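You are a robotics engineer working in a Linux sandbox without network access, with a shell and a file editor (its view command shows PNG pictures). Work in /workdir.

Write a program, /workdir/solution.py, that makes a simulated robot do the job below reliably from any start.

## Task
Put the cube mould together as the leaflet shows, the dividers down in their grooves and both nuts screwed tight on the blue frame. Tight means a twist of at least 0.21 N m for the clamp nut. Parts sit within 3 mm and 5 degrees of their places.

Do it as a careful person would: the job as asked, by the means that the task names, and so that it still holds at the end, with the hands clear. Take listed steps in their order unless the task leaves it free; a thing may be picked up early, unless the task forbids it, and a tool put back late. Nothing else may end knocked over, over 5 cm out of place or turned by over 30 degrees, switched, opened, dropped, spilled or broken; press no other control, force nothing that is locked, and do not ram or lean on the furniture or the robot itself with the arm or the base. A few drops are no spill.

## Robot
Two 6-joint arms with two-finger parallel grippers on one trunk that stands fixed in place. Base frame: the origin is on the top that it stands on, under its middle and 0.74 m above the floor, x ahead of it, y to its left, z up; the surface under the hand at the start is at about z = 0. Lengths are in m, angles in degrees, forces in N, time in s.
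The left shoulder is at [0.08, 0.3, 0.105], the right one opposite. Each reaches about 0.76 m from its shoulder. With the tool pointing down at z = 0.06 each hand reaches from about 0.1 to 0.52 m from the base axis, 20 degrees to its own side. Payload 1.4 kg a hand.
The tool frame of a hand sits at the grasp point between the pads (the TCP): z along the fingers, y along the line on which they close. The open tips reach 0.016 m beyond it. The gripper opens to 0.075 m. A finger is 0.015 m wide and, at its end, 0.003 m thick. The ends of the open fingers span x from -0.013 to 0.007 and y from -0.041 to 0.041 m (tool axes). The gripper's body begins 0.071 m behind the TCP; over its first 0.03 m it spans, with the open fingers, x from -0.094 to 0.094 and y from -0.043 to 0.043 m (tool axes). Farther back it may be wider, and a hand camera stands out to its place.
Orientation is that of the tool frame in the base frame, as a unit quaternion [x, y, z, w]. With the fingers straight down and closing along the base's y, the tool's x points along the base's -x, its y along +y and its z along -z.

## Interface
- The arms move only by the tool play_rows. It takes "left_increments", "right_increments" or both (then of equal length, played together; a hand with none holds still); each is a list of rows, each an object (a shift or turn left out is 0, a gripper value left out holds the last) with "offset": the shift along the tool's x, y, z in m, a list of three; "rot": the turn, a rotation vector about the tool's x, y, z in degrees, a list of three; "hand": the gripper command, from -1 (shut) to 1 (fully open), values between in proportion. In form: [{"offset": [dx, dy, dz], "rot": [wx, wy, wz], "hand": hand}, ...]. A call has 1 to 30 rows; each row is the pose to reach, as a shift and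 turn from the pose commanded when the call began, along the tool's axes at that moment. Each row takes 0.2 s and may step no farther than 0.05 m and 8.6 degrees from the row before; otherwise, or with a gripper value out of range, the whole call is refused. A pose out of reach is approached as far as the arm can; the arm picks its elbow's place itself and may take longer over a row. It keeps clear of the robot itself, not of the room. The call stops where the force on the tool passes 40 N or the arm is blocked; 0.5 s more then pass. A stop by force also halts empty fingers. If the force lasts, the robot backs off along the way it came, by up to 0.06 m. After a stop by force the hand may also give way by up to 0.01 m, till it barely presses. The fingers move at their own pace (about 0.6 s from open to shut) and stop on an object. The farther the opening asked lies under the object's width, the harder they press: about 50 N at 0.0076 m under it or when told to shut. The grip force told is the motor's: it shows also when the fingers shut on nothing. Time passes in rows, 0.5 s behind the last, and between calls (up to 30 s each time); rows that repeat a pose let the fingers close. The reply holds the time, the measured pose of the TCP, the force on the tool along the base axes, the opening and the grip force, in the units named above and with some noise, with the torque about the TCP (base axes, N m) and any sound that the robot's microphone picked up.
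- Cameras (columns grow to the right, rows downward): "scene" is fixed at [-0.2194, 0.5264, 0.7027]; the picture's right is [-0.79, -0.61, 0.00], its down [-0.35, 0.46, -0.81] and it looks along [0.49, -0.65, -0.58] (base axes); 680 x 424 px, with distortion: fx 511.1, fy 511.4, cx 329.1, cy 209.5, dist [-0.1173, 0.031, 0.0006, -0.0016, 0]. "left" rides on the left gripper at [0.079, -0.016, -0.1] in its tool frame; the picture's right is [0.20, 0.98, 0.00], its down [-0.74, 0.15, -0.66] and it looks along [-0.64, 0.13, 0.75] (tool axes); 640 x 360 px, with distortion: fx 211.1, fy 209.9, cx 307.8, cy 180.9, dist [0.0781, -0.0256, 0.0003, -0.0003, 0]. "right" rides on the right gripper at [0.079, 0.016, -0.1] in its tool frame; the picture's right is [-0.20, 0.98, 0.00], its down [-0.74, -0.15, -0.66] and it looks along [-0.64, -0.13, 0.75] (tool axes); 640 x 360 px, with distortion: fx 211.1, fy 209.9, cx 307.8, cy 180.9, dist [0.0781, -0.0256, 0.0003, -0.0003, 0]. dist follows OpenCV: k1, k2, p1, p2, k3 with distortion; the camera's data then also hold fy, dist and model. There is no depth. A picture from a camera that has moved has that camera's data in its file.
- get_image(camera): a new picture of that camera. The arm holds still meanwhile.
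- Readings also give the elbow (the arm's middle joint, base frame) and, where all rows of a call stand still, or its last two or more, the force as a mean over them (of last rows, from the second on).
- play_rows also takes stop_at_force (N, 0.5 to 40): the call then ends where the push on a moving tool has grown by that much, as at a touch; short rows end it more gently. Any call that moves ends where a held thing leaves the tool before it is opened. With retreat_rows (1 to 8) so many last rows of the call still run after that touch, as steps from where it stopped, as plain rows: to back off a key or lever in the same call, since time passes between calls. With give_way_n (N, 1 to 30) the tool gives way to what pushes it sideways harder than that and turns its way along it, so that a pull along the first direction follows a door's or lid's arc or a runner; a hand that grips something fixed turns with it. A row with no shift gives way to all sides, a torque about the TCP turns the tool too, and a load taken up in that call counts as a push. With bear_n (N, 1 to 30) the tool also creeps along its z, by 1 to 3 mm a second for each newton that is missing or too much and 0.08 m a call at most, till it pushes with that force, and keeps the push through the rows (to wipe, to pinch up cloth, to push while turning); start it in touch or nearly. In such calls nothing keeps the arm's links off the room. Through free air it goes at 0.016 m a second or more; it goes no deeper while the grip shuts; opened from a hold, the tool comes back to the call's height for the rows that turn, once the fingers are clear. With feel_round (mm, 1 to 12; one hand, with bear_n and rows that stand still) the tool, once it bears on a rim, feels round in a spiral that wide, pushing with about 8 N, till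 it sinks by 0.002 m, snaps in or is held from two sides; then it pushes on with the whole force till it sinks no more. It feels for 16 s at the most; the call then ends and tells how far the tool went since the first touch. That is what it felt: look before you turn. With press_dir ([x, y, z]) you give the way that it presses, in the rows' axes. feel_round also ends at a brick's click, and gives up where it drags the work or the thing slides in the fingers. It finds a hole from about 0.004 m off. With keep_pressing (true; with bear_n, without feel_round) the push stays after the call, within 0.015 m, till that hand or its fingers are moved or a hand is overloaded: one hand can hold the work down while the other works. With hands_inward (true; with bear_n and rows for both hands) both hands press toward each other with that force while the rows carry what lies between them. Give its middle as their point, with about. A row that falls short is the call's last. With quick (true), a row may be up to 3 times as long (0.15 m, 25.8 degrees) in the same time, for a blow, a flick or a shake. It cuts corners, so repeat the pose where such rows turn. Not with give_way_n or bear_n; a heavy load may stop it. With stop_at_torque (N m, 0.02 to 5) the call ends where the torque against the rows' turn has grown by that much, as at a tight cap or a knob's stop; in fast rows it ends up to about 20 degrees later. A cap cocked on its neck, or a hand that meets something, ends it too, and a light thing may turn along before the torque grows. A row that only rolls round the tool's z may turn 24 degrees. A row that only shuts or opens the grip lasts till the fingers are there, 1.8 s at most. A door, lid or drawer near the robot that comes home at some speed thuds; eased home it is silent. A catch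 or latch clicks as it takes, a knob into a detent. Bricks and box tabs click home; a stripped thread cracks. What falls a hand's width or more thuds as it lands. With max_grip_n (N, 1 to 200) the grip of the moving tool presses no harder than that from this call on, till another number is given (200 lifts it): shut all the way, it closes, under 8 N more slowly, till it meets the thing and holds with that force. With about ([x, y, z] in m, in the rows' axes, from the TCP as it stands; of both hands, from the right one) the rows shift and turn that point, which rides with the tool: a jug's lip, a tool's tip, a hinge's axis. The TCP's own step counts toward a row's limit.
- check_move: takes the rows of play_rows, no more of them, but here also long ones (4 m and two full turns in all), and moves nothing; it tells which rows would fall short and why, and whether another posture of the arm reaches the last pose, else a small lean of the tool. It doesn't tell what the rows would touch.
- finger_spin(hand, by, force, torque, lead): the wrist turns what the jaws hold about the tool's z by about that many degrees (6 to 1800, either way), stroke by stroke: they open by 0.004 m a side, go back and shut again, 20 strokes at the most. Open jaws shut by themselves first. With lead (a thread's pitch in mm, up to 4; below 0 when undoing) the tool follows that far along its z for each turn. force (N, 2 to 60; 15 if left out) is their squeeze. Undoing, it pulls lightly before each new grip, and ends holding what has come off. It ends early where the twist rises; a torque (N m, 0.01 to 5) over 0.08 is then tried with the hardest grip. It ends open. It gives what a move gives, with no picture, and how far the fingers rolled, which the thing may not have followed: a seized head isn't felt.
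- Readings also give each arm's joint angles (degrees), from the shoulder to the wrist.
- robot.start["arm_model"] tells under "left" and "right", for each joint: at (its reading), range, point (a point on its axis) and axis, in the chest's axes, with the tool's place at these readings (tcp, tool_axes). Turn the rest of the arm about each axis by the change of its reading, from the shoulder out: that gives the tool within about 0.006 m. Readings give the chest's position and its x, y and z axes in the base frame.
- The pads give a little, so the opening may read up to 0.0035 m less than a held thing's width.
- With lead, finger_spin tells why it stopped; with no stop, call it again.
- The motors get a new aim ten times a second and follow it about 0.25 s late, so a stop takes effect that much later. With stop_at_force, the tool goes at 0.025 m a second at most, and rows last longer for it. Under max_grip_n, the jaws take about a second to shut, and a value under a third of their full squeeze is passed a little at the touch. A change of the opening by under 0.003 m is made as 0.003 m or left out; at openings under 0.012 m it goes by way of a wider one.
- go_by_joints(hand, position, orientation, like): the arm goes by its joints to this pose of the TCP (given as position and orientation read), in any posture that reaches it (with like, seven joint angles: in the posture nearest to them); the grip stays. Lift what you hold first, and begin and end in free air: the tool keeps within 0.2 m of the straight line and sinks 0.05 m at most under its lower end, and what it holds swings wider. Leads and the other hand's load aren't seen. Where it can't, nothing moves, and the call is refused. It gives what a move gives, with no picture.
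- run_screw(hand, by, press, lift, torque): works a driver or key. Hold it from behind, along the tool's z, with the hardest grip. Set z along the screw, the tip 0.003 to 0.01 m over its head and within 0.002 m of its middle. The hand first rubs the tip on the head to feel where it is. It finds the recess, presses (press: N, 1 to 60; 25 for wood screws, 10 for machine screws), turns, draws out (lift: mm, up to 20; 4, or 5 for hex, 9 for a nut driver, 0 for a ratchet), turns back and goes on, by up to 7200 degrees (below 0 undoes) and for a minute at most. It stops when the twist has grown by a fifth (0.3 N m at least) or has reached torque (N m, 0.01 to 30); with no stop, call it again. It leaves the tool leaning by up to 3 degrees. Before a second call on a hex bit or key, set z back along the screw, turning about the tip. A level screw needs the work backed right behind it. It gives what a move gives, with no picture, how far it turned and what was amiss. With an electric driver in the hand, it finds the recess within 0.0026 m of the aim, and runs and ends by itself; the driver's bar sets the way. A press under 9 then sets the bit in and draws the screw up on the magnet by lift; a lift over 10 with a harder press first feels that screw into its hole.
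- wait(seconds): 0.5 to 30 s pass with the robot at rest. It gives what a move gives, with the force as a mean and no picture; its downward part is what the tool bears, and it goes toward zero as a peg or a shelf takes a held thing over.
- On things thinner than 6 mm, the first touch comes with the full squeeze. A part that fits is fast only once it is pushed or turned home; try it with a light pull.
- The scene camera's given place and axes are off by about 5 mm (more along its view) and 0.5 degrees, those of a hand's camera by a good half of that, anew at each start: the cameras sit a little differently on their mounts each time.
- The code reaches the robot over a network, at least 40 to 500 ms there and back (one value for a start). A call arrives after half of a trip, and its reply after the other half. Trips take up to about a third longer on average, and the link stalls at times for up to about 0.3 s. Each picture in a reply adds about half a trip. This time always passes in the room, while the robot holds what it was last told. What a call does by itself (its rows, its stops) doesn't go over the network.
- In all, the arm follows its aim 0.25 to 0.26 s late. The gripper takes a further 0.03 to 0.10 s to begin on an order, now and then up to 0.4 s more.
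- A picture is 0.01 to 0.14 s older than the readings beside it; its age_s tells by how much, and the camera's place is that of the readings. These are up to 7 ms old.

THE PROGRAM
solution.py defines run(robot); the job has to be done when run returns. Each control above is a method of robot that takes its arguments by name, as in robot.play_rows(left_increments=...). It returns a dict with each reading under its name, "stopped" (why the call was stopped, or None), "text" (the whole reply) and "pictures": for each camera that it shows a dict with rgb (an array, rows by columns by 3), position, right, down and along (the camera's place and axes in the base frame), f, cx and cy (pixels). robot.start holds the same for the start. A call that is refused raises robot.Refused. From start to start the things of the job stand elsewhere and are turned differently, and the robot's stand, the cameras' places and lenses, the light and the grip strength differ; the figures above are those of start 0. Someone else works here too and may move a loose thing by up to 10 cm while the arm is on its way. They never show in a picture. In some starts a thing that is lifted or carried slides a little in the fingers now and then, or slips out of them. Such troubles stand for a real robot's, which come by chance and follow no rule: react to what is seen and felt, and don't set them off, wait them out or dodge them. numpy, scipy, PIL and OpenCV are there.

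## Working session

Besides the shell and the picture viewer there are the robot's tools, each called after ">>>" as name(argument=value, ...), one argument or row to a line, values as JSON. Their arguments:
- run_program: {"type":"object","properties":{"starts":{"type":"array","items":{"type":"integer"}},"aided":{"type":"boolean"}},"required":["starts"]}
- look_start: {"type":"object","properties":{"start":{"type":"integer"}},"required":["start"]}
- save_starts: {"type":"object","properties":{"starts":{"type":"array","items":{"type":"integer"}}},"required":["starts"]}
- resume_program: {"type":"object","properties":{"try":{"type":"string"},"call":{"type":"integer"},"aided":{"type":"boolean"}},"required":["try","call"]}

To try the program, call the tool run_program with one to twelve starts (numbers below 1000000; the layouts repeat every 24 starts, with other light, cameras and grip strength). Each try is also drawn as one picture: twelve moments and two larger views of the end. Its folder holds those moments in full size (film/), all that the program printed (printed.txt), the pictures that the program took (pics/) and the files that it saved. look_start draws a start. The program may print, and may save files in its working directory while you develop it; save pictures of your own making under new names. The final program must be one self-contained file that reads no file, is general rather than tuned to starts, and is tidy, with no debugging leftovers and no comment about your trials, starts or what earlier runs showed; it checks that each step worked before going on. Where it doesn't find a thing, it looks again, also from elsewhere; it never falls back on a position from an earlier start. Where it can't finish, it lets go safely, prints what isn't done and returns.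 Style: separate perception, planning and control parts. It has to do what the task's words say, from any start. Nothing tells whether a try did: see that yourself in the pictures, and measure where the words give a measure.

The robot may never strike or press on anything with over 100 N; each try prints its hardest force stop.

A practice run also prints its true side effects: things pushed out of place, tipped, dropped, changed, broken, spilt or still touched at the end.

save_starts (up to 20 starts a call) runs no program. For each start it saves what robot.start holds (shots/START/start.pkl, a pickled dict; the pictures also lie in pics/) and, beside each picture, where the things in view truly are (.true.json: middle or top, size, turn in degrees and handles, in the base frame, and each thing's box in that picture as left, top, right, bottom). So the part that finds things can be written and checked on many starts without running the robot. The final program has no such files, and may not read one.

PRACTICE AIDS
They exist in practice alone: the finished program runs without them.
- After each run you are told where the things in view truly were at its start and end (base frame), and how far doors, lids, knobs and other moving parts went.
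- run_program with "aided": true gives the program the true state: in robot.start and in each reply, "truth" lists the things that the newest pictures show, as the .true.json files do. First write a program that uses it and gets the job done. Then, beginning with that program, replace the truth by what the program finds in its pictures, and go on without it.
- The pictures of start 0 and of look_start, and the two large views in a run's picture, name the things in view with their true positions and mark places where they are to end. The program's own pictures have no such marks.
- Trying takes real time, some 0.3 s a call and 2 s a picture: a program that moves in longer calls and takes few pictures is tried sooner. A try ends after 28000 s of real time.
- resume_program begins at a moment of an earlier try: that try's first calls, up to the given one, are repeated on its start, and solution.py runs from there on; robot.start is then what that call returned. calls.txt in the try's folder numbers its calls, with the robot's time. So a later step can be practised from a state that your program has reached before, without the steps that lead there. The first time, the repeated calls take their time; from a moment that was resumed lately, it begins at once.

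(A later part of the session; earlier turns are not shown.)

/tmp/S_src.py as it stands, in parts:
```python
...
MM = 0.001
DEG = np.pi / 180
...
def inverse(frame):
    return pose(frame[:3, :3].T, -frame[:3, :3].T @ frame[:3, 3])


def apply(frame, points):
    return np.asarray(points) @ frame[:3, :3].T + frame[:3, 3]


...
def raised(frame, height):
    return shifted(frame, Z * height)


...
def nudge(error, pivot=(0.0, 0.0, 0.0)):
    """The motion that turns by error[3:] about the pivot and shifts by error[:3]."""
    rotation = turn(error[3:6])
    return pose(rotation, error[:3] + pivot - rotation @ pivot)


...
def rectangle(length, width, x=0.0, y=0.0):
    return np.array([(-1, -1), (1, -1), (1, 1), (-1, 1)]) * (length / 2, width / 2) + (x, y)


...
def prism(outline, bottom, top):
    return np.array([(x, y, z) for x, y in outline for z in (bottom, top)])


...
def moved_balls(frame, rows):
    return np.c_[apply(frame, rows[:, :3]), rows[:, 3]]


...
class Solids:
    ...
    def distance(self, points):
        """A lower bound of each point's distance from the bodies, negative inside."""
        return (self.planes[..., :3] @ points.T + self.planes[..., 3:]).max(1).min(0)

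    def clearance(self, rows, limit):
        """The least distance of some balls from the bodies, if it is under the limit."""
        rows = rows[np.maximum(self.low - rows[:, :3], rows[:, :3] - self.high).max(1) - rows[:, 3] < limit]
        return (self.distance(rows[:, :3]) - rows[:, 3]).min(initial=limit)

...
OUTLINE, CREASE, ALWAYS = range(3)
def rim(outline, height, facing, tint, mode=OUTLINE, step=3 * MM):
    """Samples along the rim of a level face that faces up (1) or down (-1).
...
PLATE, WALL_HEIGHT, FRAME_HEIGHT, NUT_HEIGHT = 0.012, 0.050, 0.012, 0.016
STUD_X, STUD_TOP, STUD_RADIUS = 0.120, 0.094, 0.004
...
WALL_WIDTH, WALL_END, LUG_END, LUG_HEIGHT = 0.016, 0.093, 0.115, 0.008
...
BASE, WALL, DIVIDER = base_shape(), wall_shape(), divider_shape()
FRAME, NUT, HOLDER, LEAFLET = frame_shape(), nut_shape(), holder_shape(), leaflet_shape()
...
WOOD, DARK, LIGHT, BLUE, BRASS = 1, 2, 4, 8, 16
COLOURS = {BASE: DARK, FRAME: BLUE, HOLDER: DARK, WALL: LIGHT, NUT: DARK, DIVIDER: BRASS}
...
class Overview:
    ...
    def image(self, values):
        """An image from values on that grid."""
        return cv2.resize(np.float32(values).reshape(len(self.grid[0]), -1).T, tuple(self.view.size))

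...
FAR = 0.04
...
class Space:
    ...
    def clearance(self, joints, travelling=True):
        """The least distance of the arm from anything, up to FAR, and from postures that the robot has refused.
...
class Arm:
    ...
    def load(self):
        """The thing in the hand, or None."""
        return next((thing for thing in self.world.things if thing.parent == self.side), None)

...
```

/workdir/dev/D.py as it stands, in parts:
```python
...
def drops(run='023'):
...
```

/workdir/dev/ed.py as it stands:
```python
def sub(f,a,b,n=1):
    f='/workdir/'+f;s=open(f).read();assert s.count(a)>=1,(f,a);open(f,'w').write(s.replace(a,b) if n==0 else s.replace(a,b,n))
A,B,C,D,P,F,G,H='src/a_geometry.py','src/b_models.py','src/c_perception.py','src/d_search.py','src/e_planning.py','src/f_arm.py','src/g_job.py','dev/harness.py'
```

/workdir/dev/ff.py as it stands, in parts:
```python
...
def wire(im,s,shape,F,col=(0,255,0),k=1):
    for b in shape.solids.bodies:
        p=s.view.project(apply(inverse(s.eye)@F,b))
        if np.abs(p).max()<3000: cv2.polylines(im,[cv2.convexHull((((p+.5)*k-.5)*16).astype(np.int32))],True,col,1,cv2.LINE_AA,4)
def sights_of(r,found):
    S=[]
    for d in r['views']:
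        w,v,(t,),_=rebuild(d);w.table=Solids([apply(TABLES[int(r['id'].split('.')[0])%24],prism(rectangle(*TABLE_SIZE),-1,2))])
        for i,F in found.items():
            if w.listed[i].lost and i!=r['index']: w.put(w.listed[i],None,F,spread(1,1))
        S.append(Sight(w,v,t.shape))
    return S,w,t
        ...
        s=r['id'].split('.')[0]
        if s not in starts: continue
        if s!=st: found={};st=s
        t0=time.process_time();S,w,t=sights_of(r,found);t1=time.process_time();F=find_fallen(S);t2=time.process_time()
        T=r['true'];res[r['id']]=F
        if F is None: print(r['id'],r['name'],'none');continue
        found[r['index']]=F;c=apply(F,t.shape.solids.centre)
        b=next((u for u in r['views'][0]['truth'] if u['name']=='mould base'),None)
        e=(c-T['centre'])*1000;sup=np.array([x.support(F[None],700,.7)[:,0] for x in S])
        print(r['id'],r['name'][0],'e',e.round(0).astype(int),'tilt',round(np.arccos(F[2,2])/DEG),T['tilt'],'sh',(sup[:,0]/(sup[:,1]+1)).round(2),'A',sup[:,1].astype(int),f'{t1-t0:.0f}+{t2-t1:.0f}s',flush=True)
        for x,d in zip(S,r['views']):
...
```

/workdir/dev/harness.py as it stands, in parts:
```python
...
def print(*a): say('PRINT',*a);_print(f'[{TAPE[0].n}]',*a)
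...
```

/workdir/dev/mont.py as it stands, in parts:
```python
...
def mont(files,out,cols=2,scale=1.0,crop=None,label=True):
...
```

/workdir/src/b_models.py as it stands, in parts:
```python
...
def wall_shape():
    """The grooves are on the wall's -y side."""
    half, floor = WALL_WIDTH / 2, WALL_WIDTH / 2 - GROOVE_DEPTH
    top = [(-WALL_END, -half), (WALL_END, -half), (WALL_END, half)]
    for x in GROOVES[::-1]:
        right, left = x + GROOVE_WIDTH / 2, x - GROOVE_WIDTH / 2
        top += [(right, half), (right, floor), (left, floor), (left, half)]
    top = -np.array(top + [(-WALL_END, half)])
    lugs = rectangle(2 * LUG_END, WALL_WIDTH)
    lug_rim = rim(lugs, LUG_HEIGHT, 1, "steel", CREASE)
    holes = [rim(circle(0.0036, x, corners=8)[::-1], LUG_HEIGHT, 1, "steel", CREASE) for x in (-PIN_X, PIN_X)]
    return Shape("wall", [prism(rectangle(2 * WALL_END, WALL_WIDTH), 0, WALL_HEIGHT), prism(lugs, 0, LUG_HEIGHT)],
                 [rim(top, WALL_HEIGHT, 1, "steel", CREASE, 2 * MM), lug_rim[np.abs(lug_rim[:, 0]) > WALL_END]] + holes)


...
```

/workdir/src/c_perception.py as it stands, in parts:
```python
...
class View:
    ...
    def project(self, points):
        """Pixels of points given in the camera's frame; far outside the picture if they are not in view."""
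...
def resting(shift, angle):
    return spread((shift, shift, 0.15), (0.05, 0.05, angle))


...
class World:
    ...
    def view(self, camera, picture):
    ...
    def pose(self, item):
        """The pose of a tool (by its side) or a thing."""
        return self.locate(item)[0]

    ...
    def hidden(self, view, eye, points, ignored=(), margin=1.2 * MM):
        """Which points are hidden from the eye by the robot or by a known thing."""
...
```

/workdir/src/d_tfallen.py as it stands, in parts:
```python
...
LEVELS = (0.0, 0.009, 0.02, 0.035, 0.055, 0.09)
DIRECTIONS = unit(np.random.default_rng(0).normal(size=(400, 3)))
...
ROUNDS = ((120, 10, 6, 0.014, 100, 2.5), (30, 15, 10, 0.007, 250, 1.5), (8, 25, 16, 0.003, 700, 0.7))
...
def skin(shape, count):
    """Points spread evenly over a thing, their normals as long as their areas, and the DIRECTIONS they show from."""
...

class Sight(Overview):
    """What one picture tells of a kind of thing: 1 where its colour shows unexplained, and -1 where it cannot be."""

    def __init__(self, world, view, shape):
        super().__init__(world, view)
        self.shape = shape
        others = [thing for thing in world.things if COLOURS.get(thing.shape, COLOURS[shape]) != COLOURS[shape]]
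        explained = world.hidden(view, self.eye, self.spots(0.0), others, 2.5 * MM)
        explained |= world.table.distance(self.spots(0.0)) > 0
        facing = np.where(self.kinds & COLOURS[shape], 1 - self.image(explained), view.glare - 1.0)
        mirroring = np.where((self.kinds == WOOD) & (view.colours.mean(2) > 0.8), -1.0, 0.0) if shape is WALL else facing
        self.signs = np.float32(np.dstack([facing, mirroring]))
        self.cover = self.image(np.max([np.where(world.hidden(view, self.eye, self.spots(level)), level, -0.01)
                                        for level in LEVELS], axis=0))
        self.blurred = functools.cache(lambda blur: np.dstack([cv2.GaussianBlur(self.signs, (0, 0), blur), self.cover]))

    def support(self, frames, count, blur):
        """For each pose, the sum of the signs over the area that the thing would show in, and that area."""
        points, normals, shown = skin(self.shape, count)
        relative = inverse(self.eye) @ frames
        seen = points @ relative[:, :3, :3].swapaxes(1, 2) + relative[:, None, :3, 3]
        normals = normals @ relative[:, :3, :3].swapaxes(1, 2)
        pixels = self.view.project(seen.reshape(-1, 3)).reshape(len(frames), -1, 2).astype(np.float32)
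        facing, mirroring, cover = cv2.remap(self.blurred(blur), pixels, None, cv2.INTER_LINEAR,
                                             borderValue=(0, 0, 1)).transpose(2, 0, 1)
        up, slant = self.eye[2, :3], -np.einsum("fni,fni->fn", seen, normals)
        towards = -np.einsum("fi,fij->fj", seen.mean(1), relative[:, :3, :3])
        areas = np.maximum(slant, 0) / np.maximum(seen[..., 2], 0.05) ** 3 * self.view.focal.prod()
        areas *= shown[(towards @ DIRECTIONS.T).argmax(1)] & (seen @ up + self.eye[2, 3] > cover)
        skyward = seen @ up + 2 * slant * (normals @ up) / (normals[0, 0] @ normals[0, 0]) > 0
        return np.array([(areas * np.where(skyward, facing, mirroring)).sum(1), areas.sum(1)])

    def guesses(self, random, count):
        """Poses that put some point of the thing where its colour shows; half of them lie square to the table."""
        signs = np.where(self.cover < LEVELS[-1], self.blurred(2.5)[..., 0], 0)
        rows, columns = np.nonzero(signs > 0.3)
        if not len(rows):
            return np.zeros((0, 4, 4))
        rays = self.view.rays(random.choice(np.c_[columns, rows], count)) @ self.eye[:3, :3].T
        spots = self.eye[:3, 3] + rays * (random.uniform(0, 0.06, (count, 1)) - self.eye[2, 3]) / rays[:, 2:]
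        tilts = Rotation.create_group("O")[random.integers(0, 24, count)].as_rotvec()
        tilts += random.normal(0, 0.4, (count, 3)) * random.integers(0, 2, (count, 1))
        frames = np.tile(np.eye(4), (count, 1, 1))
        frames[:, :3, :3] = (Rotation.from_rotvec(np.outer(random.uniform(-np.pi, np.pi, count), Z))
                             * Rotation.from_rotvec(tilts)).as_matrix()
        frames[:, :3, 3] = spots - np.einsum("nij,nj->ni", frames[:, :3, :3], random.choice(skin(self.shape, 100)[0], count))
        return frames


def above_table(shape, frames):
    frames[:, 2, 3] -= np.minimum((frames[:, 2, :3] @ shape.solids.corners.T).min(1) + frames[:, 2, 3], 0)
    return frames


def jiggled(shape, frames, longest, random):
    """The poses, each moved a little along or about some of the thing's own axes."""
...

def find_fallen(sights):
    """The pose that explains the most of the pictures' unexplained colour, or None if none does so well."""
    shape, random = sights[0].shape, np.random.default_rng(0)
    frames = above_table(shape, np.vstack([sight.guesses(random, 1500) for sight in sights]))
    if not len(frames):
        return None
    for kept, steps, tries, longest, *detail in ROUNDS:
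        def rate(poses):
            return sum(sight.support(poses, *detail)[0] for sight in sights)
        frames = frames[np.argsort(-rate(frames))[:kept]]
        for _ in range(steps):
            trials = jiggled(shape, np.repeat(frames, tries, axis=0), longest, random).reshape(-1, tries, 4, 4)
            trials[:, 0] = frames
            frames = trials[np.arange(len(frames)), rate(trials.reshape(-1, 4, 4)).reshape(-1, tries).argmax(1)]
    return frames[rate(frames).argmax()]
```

View /workdir/pics/ff0.png

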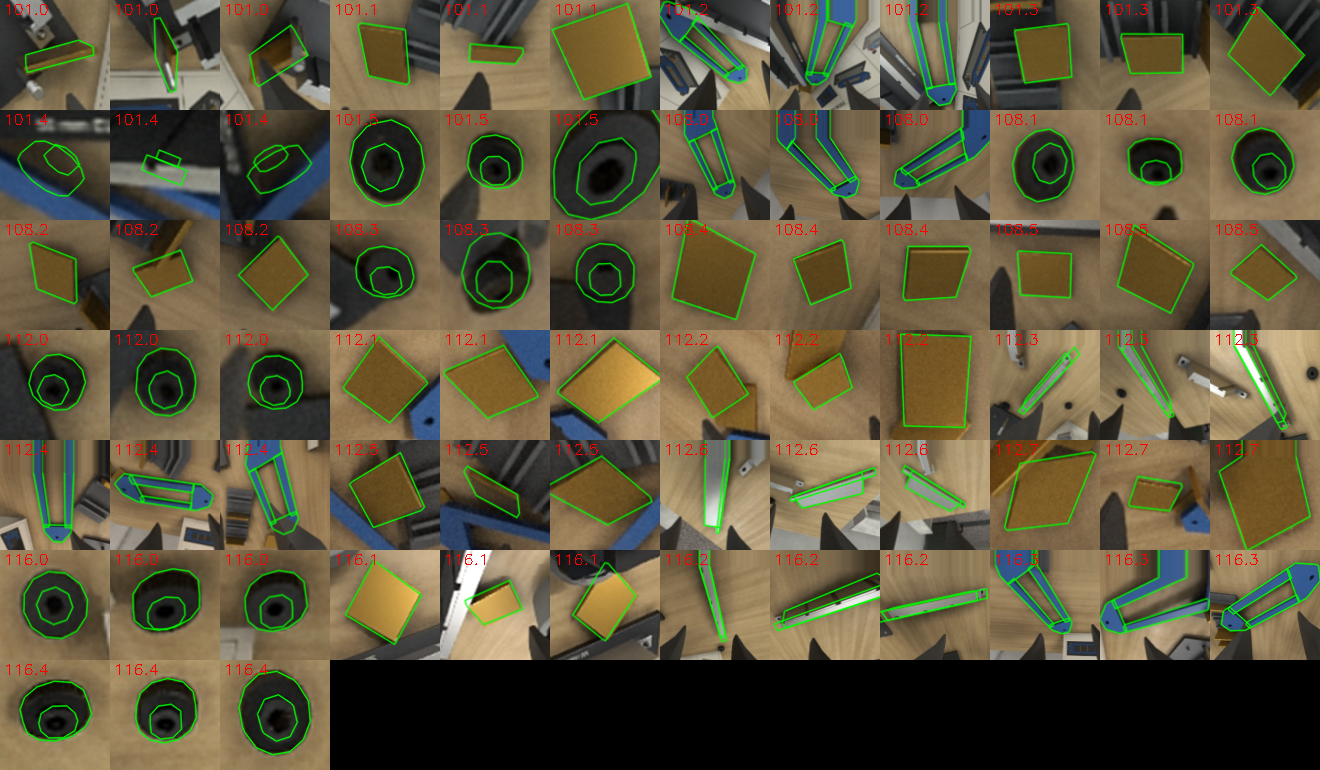

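View /workdir/pics/ff1.png

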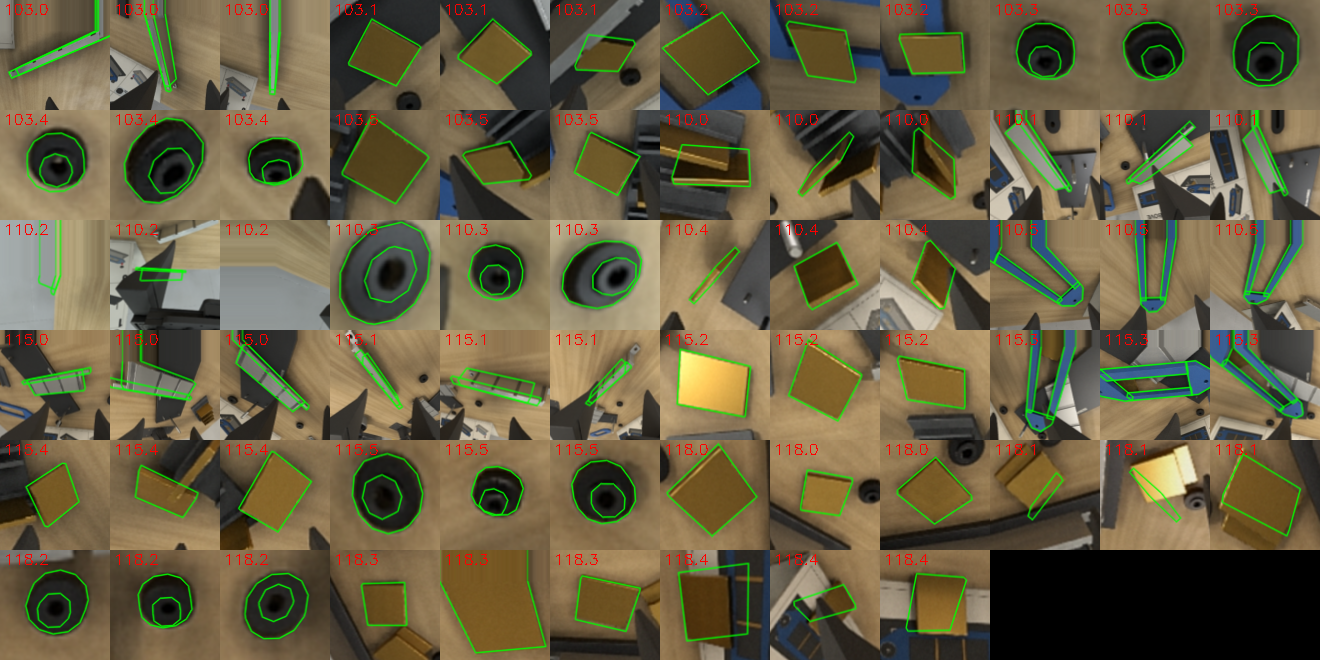

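```bash
cd /workdir; export OMP_NUM_THREADS=1; python3 - <<'E'
import sys;sys.path.insert(0,'dev')
from ed import *
T='src/d_tfallen.py'
s=open(T).read()
a=s.index('class Sight');b=s.index('def above_table')
s=s[:a]+'''class Sight(Overview):
    """What one picture tells of a kind of thing near a place.

    There are two images of signs, for the faces that mirror the ceiling and for the others. A sign is
    positive where such a face would explain what no known thing does, and negative where it cannot be.
    """

    def __init__(self, world, view, shape, place):
        super().__init__(world, view)
        self.shape, spots, light = shape, self.spots(0.0), view.colours.mean(2)
        unlike = [thing for thing in world.things if COLOURS.get(thing.shape, COLOURS[shape]) != COLOURS[shape]]
        near = (world.table.distance(spots) < -0.015) & (np.linalg.norm(spots - place, axis=1) < 0.2 + shape.solids.radius)
        unexplained = self.image(near & ~world.hidden(view, self.eye, spots, unlike, 2.5 * MM))
        upper = lower = np.where(self.kinds & COLOURS[shape], unexplained, view.glare - 1.0)
        if shape is WALL:
            lower = -1.0 * ((self.kinds == WOOD) & (light > 0.8))
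        if shape is NUT:
            dark, shade = np.float32(self.kinds == DARK), np.log(light + 0.03)
            shade -= cv2.GaussianBlur(shade * dark, (0, 0), 5) / (cv2.GaussianBlur(dark, (0, 0), 5) + 1e-3)
            upper, lower = (upper + sign * np.clip(8 * shade, -2, 2) * dark * self.image(near) for sign in (1, -1))
        self.cover = self.image(np.max([np.where(world.hidden(view, self.eye, self.spots(level)), level, -0.01)
                                        for level in LEVELS], axis=0))
        signs = np.float32(np.dstack([upper, lower]))
        self.blurred = functools.cache(lambda blur: np.dstack([cv2.GaussianBlur(signs, (0, 0), blur), self.cover]))

    def support(self, frames, count, blur):
        """For each pose: the sum of the signs over the pixels that the thing would show in, and their number."""
        points, normals, shown = skin(self.shape, count)
        relative = inverse(self.eye) @ frames
        seen = points @ relative[:, :3, :3].swapaxes(1, 2) + relative[:, None, :3, 3]
        normals = normals @ relative[:, :3, :3].swapaxes(1, 2)
        pixels = self.view.project(seen.reshape(-1, 3)).reshape(len(frames), -1, 2).astype(np.float32)
        upper, lower, cover = cv2.remap(self.blurred(blur), pixels, None, cv2.INTER_LINEAR,
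                                        borderValue=(0, 0, 1)).transpose(2, 0, 1)
        up, slant = self.eye[2, :3], -np.einsum("fni,fni->fn", seen, normals)
        towards = -np.einsum("fi,fij->fj", seen.mean(1), relative[:, :3, :3])
        areas = np.maximum(slant, 0) / np.maximum(seen[..., 2], 0.05) ** 3 * self.view.focal.prod()
        areas *= shown[(towards @ DIRECTIONS.T).argmax(1)] & (seen @ up + self.eye[2, 3] > cover)
        skyward = seen @ up + 2 * slant * (normals @ up) / (normals[0, 0] @ normals[0, 0]) > 0
        if self.shape is NUT:
            skyward &= np.hypot(*points.T[:2]) > STUD_RADIUS
        return np.array([(areas * np.where(skyward, upper, lower)).sum(1), areas.sum(1)])

    def guesses(self, random, count):
        """Poses that put some point of the thing on a positive sign; half of them lie square to the table."""
        rows, columns = np.nonzero((self.blurred(2.5)[..., :2].max(2) > 0.4) & (self.cover < LEVELS[-2]))
        if not len(rows):
            return np.zeros((0, 4, 4))
        rays = self.view.rays(random.choice(np.c_[columns, rows], count)) @ self.eye[:3, :3].T
        spots = self.eye[:3, 3] + rays * (0.07 * random.random((count, 1)) ** 2 - self.eye[2, 3]) / rays[:, 2:]
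        tilts = Rotation.create_group("O")[random.integers(0, 24, count)]
        tilts = Rotation.from_rotvec(random.normal(0, 0.4, (count, 3)) * random.integers(0, 2, (count, 1))) * tilts
        frames = np.tile(np.eye(4), (count, 1, 1))
        frames[:, :3, :3] = (Rotation.from_rotvec(np.outer(random.uniform(-np.pi, np.pi, count), Z)) * tilts).as_matrix()
        frames[:, :3, 3] = spots - np.einsum("nij,nj->ni", frames[:, :3, :3], random.choice(skin(self.shape, 100)[0], count))
        return frames


'''+s[b:]
a=s.index('def find_fallen')
s=s[:a]+'''def half_turns(shape):
    """The thing as it is, and turned over about each of its axes."""
    middle = apply(np.eye(4), shape.solids.bodies[0]).mean(0) if shape is NUT else shape.solids.centre
    return np.array([nudge(np.r_[0, 0, 0, axis * np.pi], middle) for axis in (0 * X, X, Y, Z)])


def find_fallen(sights):
    """The pose that explains the most of the pictures' unexplained colour, or None if none does so well."""
    shape, random = sights[0].shape, np.random.default_rng(0)
    frames = above_table(shape, np.vstack([sight.guesses(random, 3000) for sight in sights]))
    if not len(frames):
        return None
    for kept, steps, tries, longest, *detail in ROUNDS:
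        def rate(poses):
            return sum(sight.support(poses, *detail)[0] for sight in sights)
        frames = frames[np.argsort(-rate(frames))[:kept]]
        frames = above_table(shape, np.vstack([frames, *frames[:kept // 4, None] @ half_turns(shape)[1:]]))
        for _ in range(steps):
            trials = jiggled(shape, np.repeat(frames, tries, axis=0), longest, random).reshape(-1, tries, 4, 4)
            trials[:, 0] = frames
            frames = trials[np.arange(len(frames)), rate(trials.reshape(-1, 4, 4)).reshape(-1, tries).argmax(1)]
    return frames[rate(frames).argmax()]
'''
open(T,'w').write(s)
sub('dev/ff.py',"Sight(w,v,t.shape)","Sight(w,v,t.shape,r['c']*(1,1,0))")
sub('dev/ff.py',"        if s not in starts: continue\n","        if s not in starts: continue\n        if s!=st: found={};st=s\n        if len(sys.argv)>2 and r['name'] not in sys.argv[2]:\n            F=pickle.load(open(f'/tmp/ff{part}.pkl','rb'))[r['id']];res[r['id']]=F\n            if F is not None: found[r['index']]=F\n            continue\n")
sub('dev/ff.py',",f'{t1-t0:.0f}+{t2-t1:.0f}s'","")
E
cat > /tmp/ff.sh <<'E'
cd /workdir; export OMP_NUM_THREADS=1
(python3 dev/ff.py 0 $1 > /tmp/ff0.txt 2>&1 & python3 dev/ff.py 1 $1 > /tmp/ff1.txt 2>&1; wait); cat /tmp/ff0.txt /tmp/ff1.txt | sed 's/  */ /g' | sort -k2,2 -s
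python3 -c "
import cv2,numpy as np
cv2.imwrite('pics/m.png',np.vstack([cv2.imread(f'pics/ff{i}.png') for i in (0,1)]))"
E
time bash /tmp/ff.sh wall,nut
```

```text
 print(r['id'],r['name'][0],'e',e.round(0).astype(int),'tilt',round(np.arccos(F[2,2])/DEG),T['tilt'],'sh',(sup[:,0]/(sup[:,1]+1)).round(2),'A',sup[:,1].astype(int),flush=True)
 print(r['id'],r['name'][0],'e',e.round(0).astype(int),'tilt',round(np.arccos(F[2,2])/DEG),T['tilt'],'sh',(sup[:,0]/(sup[:,1]+1)).round(2),'A',sup[:,1].astype(int),flush=True)
 ~~~~~^^^^^^^^^^^^^^^^^^^^^^^
 File "/workdir/dev/ff.py", line 33, in <module>
Traceback (most recent call last):
/workdir/dev/ff.py:33: RuntimeWarning: invalid value encountered in arccos
ValueError: cannot convert float NaN to integer
101.4 n e [-5 2 3] tilt 113 180 sh [0.68 0.73 0.5 ] A [545 289 468]
101.5 n e [-5 -1 0] tilt 180 180 sh [1.02 0.54 1.79] A [ 731 291 1405]
108.1 n e [-6 3 1] tilt 176 180 sh [1.38 1.02 1.41] A [499 339 473]
108.3 n e [-5 0 -2] tilt 34 47 sh [1.48 1.34 1.45] A [366 532 411]
112.0 n e [-13 -1 3] tilt 27 180 sh [0.91 1.55 0.57] A [372 478 313]
116.0 n e [7 6 0] tilt 1 0 sh [1.67 1.7 1.81] A [523 502 450]
116.4 n e [5 7 0] tilt 179 180 sh [1.29 1.5 1.33] A [503 484 701]
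112.3 w e [-6 1 1] tilt 172 0 sh [0.75 0.63 0.49] A [5085 8735 9999]
112.6 w e [-8 2 0] tilt 90 90 sh [0.94 0.68 0.68] A [8630 8622 6397]
116.2 w e [14 5 0] tilt 180 0 sh [0.85 0.39 0.67] A [ 5973 16298 11037]
103.0 w e [-13 2 1] tilt 176 0 sh [0.81 0.29 0.72] A [8697 9105 5230]
real	0m45.399s
user	0m55.407s
sys	0m2.930s
```

```bash
cd /workdir; export OMP_NUM_THREADS=1; sed -i 's/np.arccos(F\[2,2\])/np.arccos(F[2,2].clip(-1,1))/' dev/ff.py; cat > /tmp/a4.py <<'E'
import sys;sys.path.insert(0,'/workdir/dev')
from ff import *
res={**pickle.load(open('/tmp/ff0.pkl','rb')),**pickle.load(open('/tmp/ff1.pkl','rb'))};ims=[]
for r in drops():
    if r['id'] not in sys.argv[1:]: continue
    S,w,t=sights_of(r,{});F=res[r['id']]
    for x,d in zip(S,r['views']):
        a=np.ascontiguousarray(d['pic']['rgb'][:,:,::-1]);b=x.blurred(.7);b=np.ascontiguousarray((np.dstack([b[...,0],b[...,1],b[...,0]]).clip(-1,1)*127+128).astype(np.uint8))
        wire(b,x,t.shape,F,(0,0,255));ims.append(np.vstack([a[:270,100:540],b[:270,100:540]]))
    print(r['id'],[x.support(np.array([F@h for h in half_turns(t.shape)]),700,.7)[0].round() for x in S])
mont(ims,'/workdir/pics/m.png',3)
E
python3 /tmp/a4.py 116.2 103.0
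```

```text
103.0 [array([6342., 2870., 3135., 6198.]), array([2336.,  940., 1086., 2467.]), array([3653., 1727., 1825., 3884.])]
116.2 [array([5104., 2295., 2402., 4755.]), array([6416., 2596., 2784., 6202.]), array([7350., 3585., 3663., 6927.])]
```

View /workdir/pics/m.png

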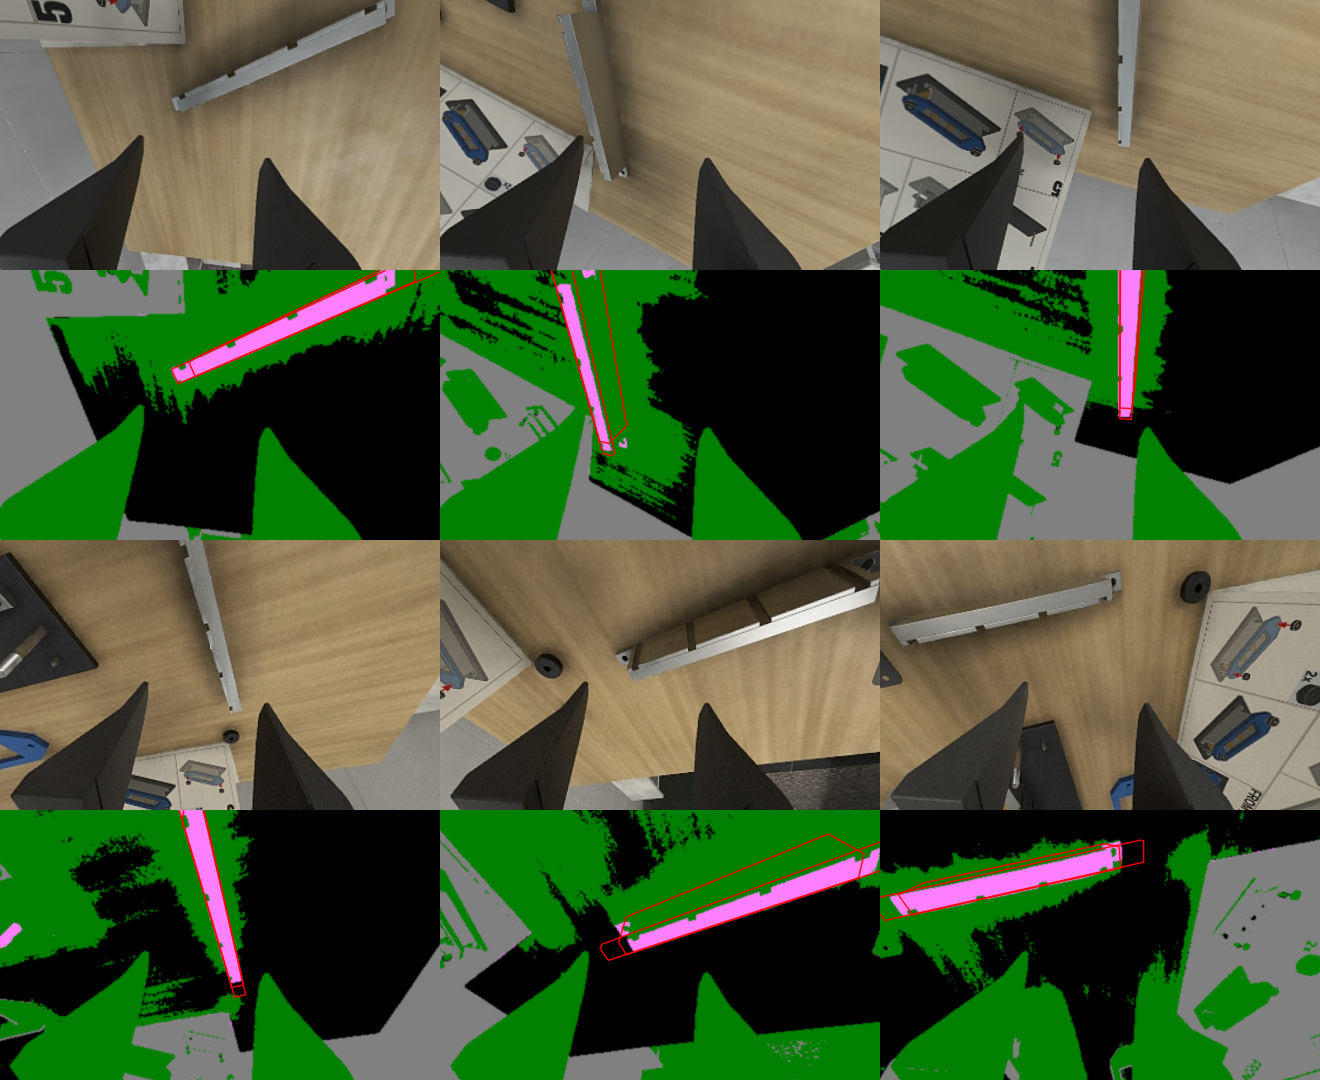

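```bash
cd /workdir; export OMP_NUM_THREADS=1; python3 - <<'E'
import sys;sys.path.insert(0,'dev')
from ed import *
T='src/d_tfallen.py'
sub(B,"""    lugs = rectangle(2 * LUG_END, WALL_WIDTH)
    lug_rim = rim(lugs, LUG_HEIGHT, 1, "steel", CREASE)
""","""    lug = rectangle(LUG_END - WALL_END, WALL_WIDTH, (LUG_END + WALL_END) / 2)
    lugs = [prism(outline, 0, LUG_HEIGHT) for outline in (lug, -lug)]
    lug_rim = rim(rectangle(2 * LUG_END, WALL_WIDTH), LUG_HEIGHT, 1, "steel", CREASE)
""")
sub(B,"[prism(rectangle(2 * WALL_END, WALL_WIDTH), 0, WALL_HEIGHT), prism(lugs, 0, LUG_HEIGHT)],","[prism(rectangle(2 * WALL_END, WALL_WIDTH), 0, WALL_HEIGHT)] + lugs,")
s=open(T).read()
a=s.index('def half_turns')
s=s[:a]+'''def half_turns(shape):
    """The thing as it is, and turned over about each of its axes."""
    return np.array([nudge(np.r_[0, 0, 0, axis * np.pi], shape.solids.bodies[0].mean(0)) for axis in (0 * X, X, Y, Z)])


def squared(shape, frame):
    """The pose tilted so that its steepest axis is upright."""
    steepest = frame[:3, np.abs(frame[2, :3]).argmax()]
    tilt = Rotation.align_vectors(Z * np.sign(steepest[2]), steepest)[0].as_rotvec()
    return nudge(np.r_[0, 0, 0, tilt], apply(frame, shape.solids.centre)) @ frame


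def rested(world, shape, frame):
    """The pose moved a little up or down till it just rests on what is under it, if there is such a height."""
    def free(height):
        rows = moved_balls(raised(frame, height), shape.balls)
        return rows[:, 2].min() > -0.3 * MM and all(
            thing.shape.solids.clearance(moved_balls(inverse(world.pose(thing)), rows), MM) > -0.3 * MM for thing in world.things)
    heights = np.arange(-5, 5.1, 0.5) * MM
    return raised(frame, next((high for low, high in itertools.pairwise(heights) if free(high) and not free(low)), 0.0))


def find_fallen(sights):
    """The pose that best explains the pictures, and the mean sign that it covers. A square lie is the likelier."""
    shape, random = sights[0].shape, np.random.default_rng(0)
    frames = above_table(shape, np.vstack([np.eye(4)[None]] + [sight.guesses(random, 3000) for sight in sights]))
    for kept, steps, tries, longest, *detail in ROUNDS:
        def rate(poses):
            square = np.abs(poses[:, 2, :3]).max(1) > np.cos(0.5 * DEG)
            return sum(sight.support(poses, *detail)[0] for sight in sights) * (1 + 0.07 * square)
        frames = frames[np.argsort(-rate(frames))[:kept]]
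        best = [frame @ flip for frame in frames[:kept // 4] for flip in half_turns(shape)]
        frames = above_table(shape, np.vstack([frames, best, [squared(shape, frame) for frame in best]]))
        for _ in range(steps):
            trials = jiggled(shape, np.repeat(frames, tries, axis=0), longest, random).reshape(-1, tries, 4, 4)
            trials[:, 0] = frames
            frames = trials[np.arange(len(frames)), rate(trials.reshape(-1, 4, 4)).reshape(-1, tries).argmax(1)]
    frame = frames[rate(frames).argmax()]
    signs, area = sum(sight.support(frame[None], *detail)[:, 0] for sight in sights)
    return frame, signs / max(area, 500)
'''
open(T,'w').write(s)
sub('dev/ff.py',"F=find_fallen(S);","F,q=find_fallen(S);F=rested(w,t.shape,F);")
sub('dev/ff.py',"'sh',(sup[:,0]/(sup[:,1]+1)).round(2),'A',sup[:,1].astype(int)","'q %.2f'%q,(sup[:,0]/(sup[:,1]+1)).round(1),'%.0fs'%(t2-t1)")
E
time bash /tmp/ff.sh
```

```text
101.0 d e [ 0 -2 -4] tilt 103 0 q 0.48 [0.8 0.2 0.4] 4s
101.1 d e [-5 -6 1] tilt 59 120 q 0.84 [0.8 0.7 0.9] 4s
101.3 d e [-4 -6 0] tilt 90 90 q 0.83 [0.8 0.8 0.8] 4s
108.2 d e [ 3 -1 -5] tilt 90 103 q 0.79 [0.7 0.6 0.9] 4s
108.4 d e [-3 3 0] tilt 90 90 q 0.86 [0.9 0.8 0.8] 4s
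108.5 d e [-2 2 0] tilt 90 90 q 0.85 [0.8 0.9 0.8] 4s
112.1 d e [-5 -5 0] tilt 90 90 q 0.89 [0.9 0.9 0.9] 4s
112.2 d e [-18 -37 6] tilt 90 90 q 0.53 [0.5 0.4 0.6] 4s
112.5 d e [-6 -4 2] tilt 90 90 q 0.66 [ 0.9 -0.4 0.8] 4s
112.7 d e [ 7 -64 -25] tilt 90 90 q 0.76 [0.7 0.5 0.9] 4s
116.1 d e [ 6 5 -1] tilt 90 79 q 0.81 [0.9 0.6 0.7] 4s
103.1 d e [-3 1 0] tilt 90 90 q 0.86 [0.8 0.8 0.7] 4s
103.2 d e [-1 -2 0] tilt 90 90 q 0.85 [0.9 0.8 0.8] 4s
103.5 d e [-3 -2 -2] tilt 90 93 q 0.84 [0.9 0.8 0.8] 4s
110.0 d e [-4 0 0] tilt 0 0 q 0.46 [0.6 0.1 0.7] 4s
110.4 d e [-3 2 1] tilt 90 90 q 0.75 [0.5 0.8 0.7] 4s
115.2 d e [-3 -3 0] tilt 90 90 q 0.78 [0.7 0.8 0.8] 4s
115.4 d e [ 52 -37 -20] tilt 90 11 q 0.85 [0.9 0.8 0.9] 4s
118.0 d e [-6 1 0] tilt 90 90 q 0.84 [0.8 0.8 0.8] 4s
118.1 d e [ 6 17 26] tilt 83 90 q 0.07 [ 0.4 -0.4 0.1] 4s
118.3 d e [-5 0 0] tilt 90 90 q 0.90 [0.8 1. 0.8] 4s
118.4 d e [ 7 2 -19] tilt 90 90 q 0.31 [0.5 0.1 0.3] 4s
101.2 f e [-3 -1 1] tilt 180 5 q 0.63 [0.5 0.6 0.8] 5s
108.0 f e [ 1 -2 0] tilt 0 0 q 0.83 [0.9 0.7 0.8] 5s
112.4 f e [-4 -3 2] tilt 180 2 q 0.80 [0.8 0.8 0.8] 4s
116.3 f e [9 0 1] tilt 173 6 q 0.82 [0.8 0.8 0.8] 5s
110.5 f e [-6 -4 1] tilt 180 0 q 0.83 [0.9 0.8 0.7] 5s
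115.3 f e [-2 -1 -1] tilt 166 15 q 0.93 [0.9 0.9 0.9] 4s
101.4 n e [-6 3 9] tilt 114 180 q 0.62 [0.5 0.4 0.2] 4s
101.5 n e [-5 -1 0] tilt 180 180 q 1.42 [1. 0.6 1.8] 4s
108.1 n e [-6 4 0] tilt 180 180 q 1.31 [1.4 1. 1.4] 4s
108.3 n e [-5 0 -2] tilt 34 47 q 1.40 [1.5 1.3 1.4] 4s
112.0 n e [-13 -1 3] tilt 28 180 q 1.09 [0.9 1.5 0.6] 4s
116.0 n e [7 6 0] tilt 0 0 q 1.74 [1.7 1.7 1.8] 4s
116.4 n e [5 7 0] tilt 180 180 q 1.37 [1.4 1.5 1.3] 4s
103.3 n e [-4 0 0] tilt 180 180 q 1.39 [1.3 1.1 1.6] 4s
103.4 n e [-7 3 0] tilt 180 180 q 1.39 [1.1 1.7 1.2] 4s
110.3 n e [-7 2 0] tilt 180 180 q 1.62 [1.6 1. 2. ] 4s
115.5 n e [-2 -3 0] tilt 180 180 q 1.14 [1.1 1. 1.3] 4s
118.2 n e [-7 0 0] tilt 0 0 q 1.54 [1.7 1.3 1.5] 4s
112.3 w e [-9 5 0] tilt 0 0 q 0.51 [0.6 0.5 0.5] 4s
112.6 w e [-10 3 0] tilt 90 90 q 0.82 [1. 0.7 0.7] 4s
116.2 w e [7 4 0] tilt 0 0 q 0.52 [0.9 0.3 0.7] 5s
103.0 w e [-5 3 0] tilt 0 0 q 0.54 [0.9 0.2 0.7] 4s
110.1 w e [ 2 1 -6] tilt 90 98 q 0.75 [0.8 0.7 0.8] 4s
110.2 w e [-7 3 0] tilt 0 0 q 0.33 [0.5 0.3 0.3] 4s
115.0 w e [-6 -2 0] tilt 90 90 q 0.63 [0.6 0.6 0.6] 4s
115.1 w e [-4 0 0] tilt 0 0 q 0.34 [0.5 0.2 0.4] 4s
real	2m11.312s
user	4m6.043s
sys	0m4.879s
```

```bash
cd /workdir; export OMP_NUM_THREADS=1; python3 - <<'E'
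import sys;sys.path.insert(0,'dev')
from ed import *
T='src/d_tfallen.py'
s=open(T).read()
a=s.index('def rested')
s=s[:a]+'''def rested(world, shape, frame):
    """The pose moved a little up or down till it just rests on something, and how far it then is from resting."""
    blockers = [(thing.shape.solids, inverse(world.pose(thing))) for thing in world.things]

    def misfit(height):
        rows = moved_balls(raised(frame, height), shape.balls)
        return abs(min(rows[:, 2].min(), *(solids.clearance(moved_balls(local, rows), FAR) for solids, local in blockers)))
    height = min(np.arange(-4, 4.1, 0.5) * MM, key=lambda height: misfit(height) + 0.3 * abs(height))
    return raised(frame, height), misfit(height) + 0.3 * abs(height)


def find_fallen(world, sights):
    """The pose that best explains the pictures, and the mean sign that it covers. A square lie is the likelier."""
    shape, random = sights[0].shape, np.random.default_rng(0)
    frames = above_table(shape, np.vstack([np.eye(4)[None]] + [sight.guesses(random, 3000) for sight in sights]))
    for kept, steps, tries, longest, *detail in ROUNDS:
        def rate(poses):
            square = np.abs(poses[:, 2, :3]).max(1) > np.cos(0.5 * DEG)
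            return sum(sight.support(poses, *detail)[0] for sight in sights) * (1 + square * (0.2 if shape is NUT else 0.02))
        frames = frames[np.argsort(-rate(frames))[:kept]]
        best = [frame @ flip for frame in frames[:kept // 4] for flip in half_turns(shape)]
        frames = above_table(shape, np.vstack([frames, best, [squared(shape, frame) for frame in best]]))
        for _ in range(steps):
            trials = jiggled(shape, np.repeat(frames, tries, axis=0), longest, random).reshape(-1, tries, 4, 4)
            trials[:, 0] = frames
            frames = trials[np.arange(len(frames)), rate(trials.reshape(-1, 4, 4)).reshape(-1, tries).argmax(1)]
    rests, misfits = zip(*(rested(world, shape, frame) for frame in frames))
    best = np.argmax(rate(frames) * (1 - np.minimum(misfits, 0.006) / 0.04))
    signs, area = sum(sight.support(frames[best, None], *detail)[:, 0] for sight in sights)
    return rests[best], signs / max(area, 500)
'''
open(T,'w').write(s)
sub('dev/ff.py',"F,q=find_fallen(S);F=rested(w,t.shape,F);","F,q=find_fallen(w,S);")
sub('dev/ff.py',"and i!=r['index']","")
sub('dev/ff.py',"        print(r['id'],r['name'][0],'e'","        S2,w2,_=sights_of(r,found);F2,q2=find_fallen(w2,S2);a2=sum(x.support(F2[None],700,.7)[:,0] for x in S2)[0]\n        print(r['id'],r['name'][0],'e'")
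sub('dev/ff.py',"(sup[:,0]/(sup[:,1]+1)).round(1),'%.0fs'%(t2-t1)","int(sup[:,0].sum()),'neg %.2f'%q2,int(a2)")
E
time bash /tmp/ff.sh
```

```text
101.0 d e [-1 -3 -3] tilt 100 0 q 0.47 571 neg 0.00 0
101.1 d e [-5 -6 1] tilt 60 120 q 0.84 4772 neg 0.00 0
101.3 d e [-4 -6 0] tilt 90 90 q 0.83 4601 neg 0.00 0
108.2 d e [ 2 -1 0] tilt 102 103 q 0.84 3188 neg 0.00 0
108.4 d e [-3 3 0] tilt 90 90 q 0.86 5715 neg 0.00 0
108.5 d e [-1 2 0] tilt 90 90 q 0.85 4253 neg 0.00 0
112.1 d e [-5 -5 0] tilt 90 90 q 0.89 6515 neg 0.00 0
112.2 d e [-18 -38 6] tilt 90 90 q 0.53 3357 neg 0.00 -7
112.5 d e [-6 -4 2] tilt 90 90 q 0.65 3313 neg 0.66 1953
103.1 d e [-4 1 0] tilt 90 90 q 0.84 3320 neg 0.00 0
103.2 d e [-1 -2 0] tilt 90 90 q 0.85 5006 neg 0.00 0
103.5 d e [-3 -2 -4] tilt 90 93 q 0.85 4202 neg 0.00 0
110.0 d e [-3 0 0] tilt 0 0 q 0.46 1091 neg 0.00 0
110.4 d e [-3 2 1] tilt 90 90 q 0.75 2065 neg 0.00 0
115.2 d e [-3 -3 0] tilt 90 90 q 0.78 4545 neg 0.00 0
115.4 d e [ 52 -37 -20] tilt 90 11 q 0.85 3437 neg 0.00 0
118.0 d e [-6 1 0] tilt 90 90 q 0.84 4513 neg 0.00 0
118.1 d e [ 6 17 26] tilt 83 90 q 0.07 214 neg 0.00 0
118.3 d e [-5 0 0] tilt 90 90 q 0.90 5443 neg 0.06 134
118.4 d e [ 7 2 -23] tilt 90 90 q 0.31 280 neg 0.00 0
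101.2 f e [-4 0 -2] tilt 6 5 q 0.64 13412 neg 0.00 0
108.0 f e [ 1 -2 1] tilt 0 0 q 0.83 20256 neg 0.00 0
112.4 f e [-4 -3 2] tilt 180 2 q 0.80 17809 neg -0.62 -307
110.5 f e [-5 -4 1] tilt 180 0 q 0.83 16810 neg 0.00 0
115.3 f e [-2 -1 -1] tilt 166 15 q 0.93 27977 neg 0.00 0
101.4 n e [-7 40 30] tilt 67 180 q 0.57 815 neg 0.57 796
101.5 n e [-5 -1 0] tilt 180 180 q 1.42 3432 neg 0.50 1173
108.1 n e [-6 4 0] tilt 180 180 q 1.30 1709 neg 0.48 616
108.3 n e [-5 1 -2] tilt 35 47 q 1.39 1861 neg 0.75 538
112.0 n e [-11 2 0] tilt 180 180 q 0.95 1119 neg 0.41 412
103.3 n e [-4 0 0] tilt 180 180 q 1.39 2002 neg 0.26 691
103.4 n e [-7 3 0] tilt 180 180 q 1.39 2083 neg 0.57 819
110.3 n e [-7 2 0] tilt 180 180 q 1.62 3192 neg 0.71 1357
115.5 n e [-2 -3 0] tilt 180 180 q 1.14 1641 neg 0.57 735
118.2 n e [-7 0 0] tilt 0 0 q 1.53 2031 neg 0.64 843
112.3 w e [-9 6 0] tilt 0 0 q 0.51 7537 neg 0.00 0
112.6 w e [-10 3 0] tilt 90 90 q 0.82 15809 neg 0.00 0
103.0 w e [-5 3 0] tilt 0 0 q 0.54 7047 neg 0.00 0
110.1 w e [-3 0 1] tilt 97 98 q 0.75 14718 neg 0.04 -61
110.2 w e [-7 3 0] tilt 0 0 q 0.33 5285 neg 0.00 0
115.0 w e [-6 -2 0] tilt 90 90 q 0.62 14428 neg 0.00 0
115.1 w e [-4 0 0] tilt 0 0 q 0.34 5430 neg 0.00 0
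real	5m37.414s
user	8m29.574s
sys	0m33.979s
```

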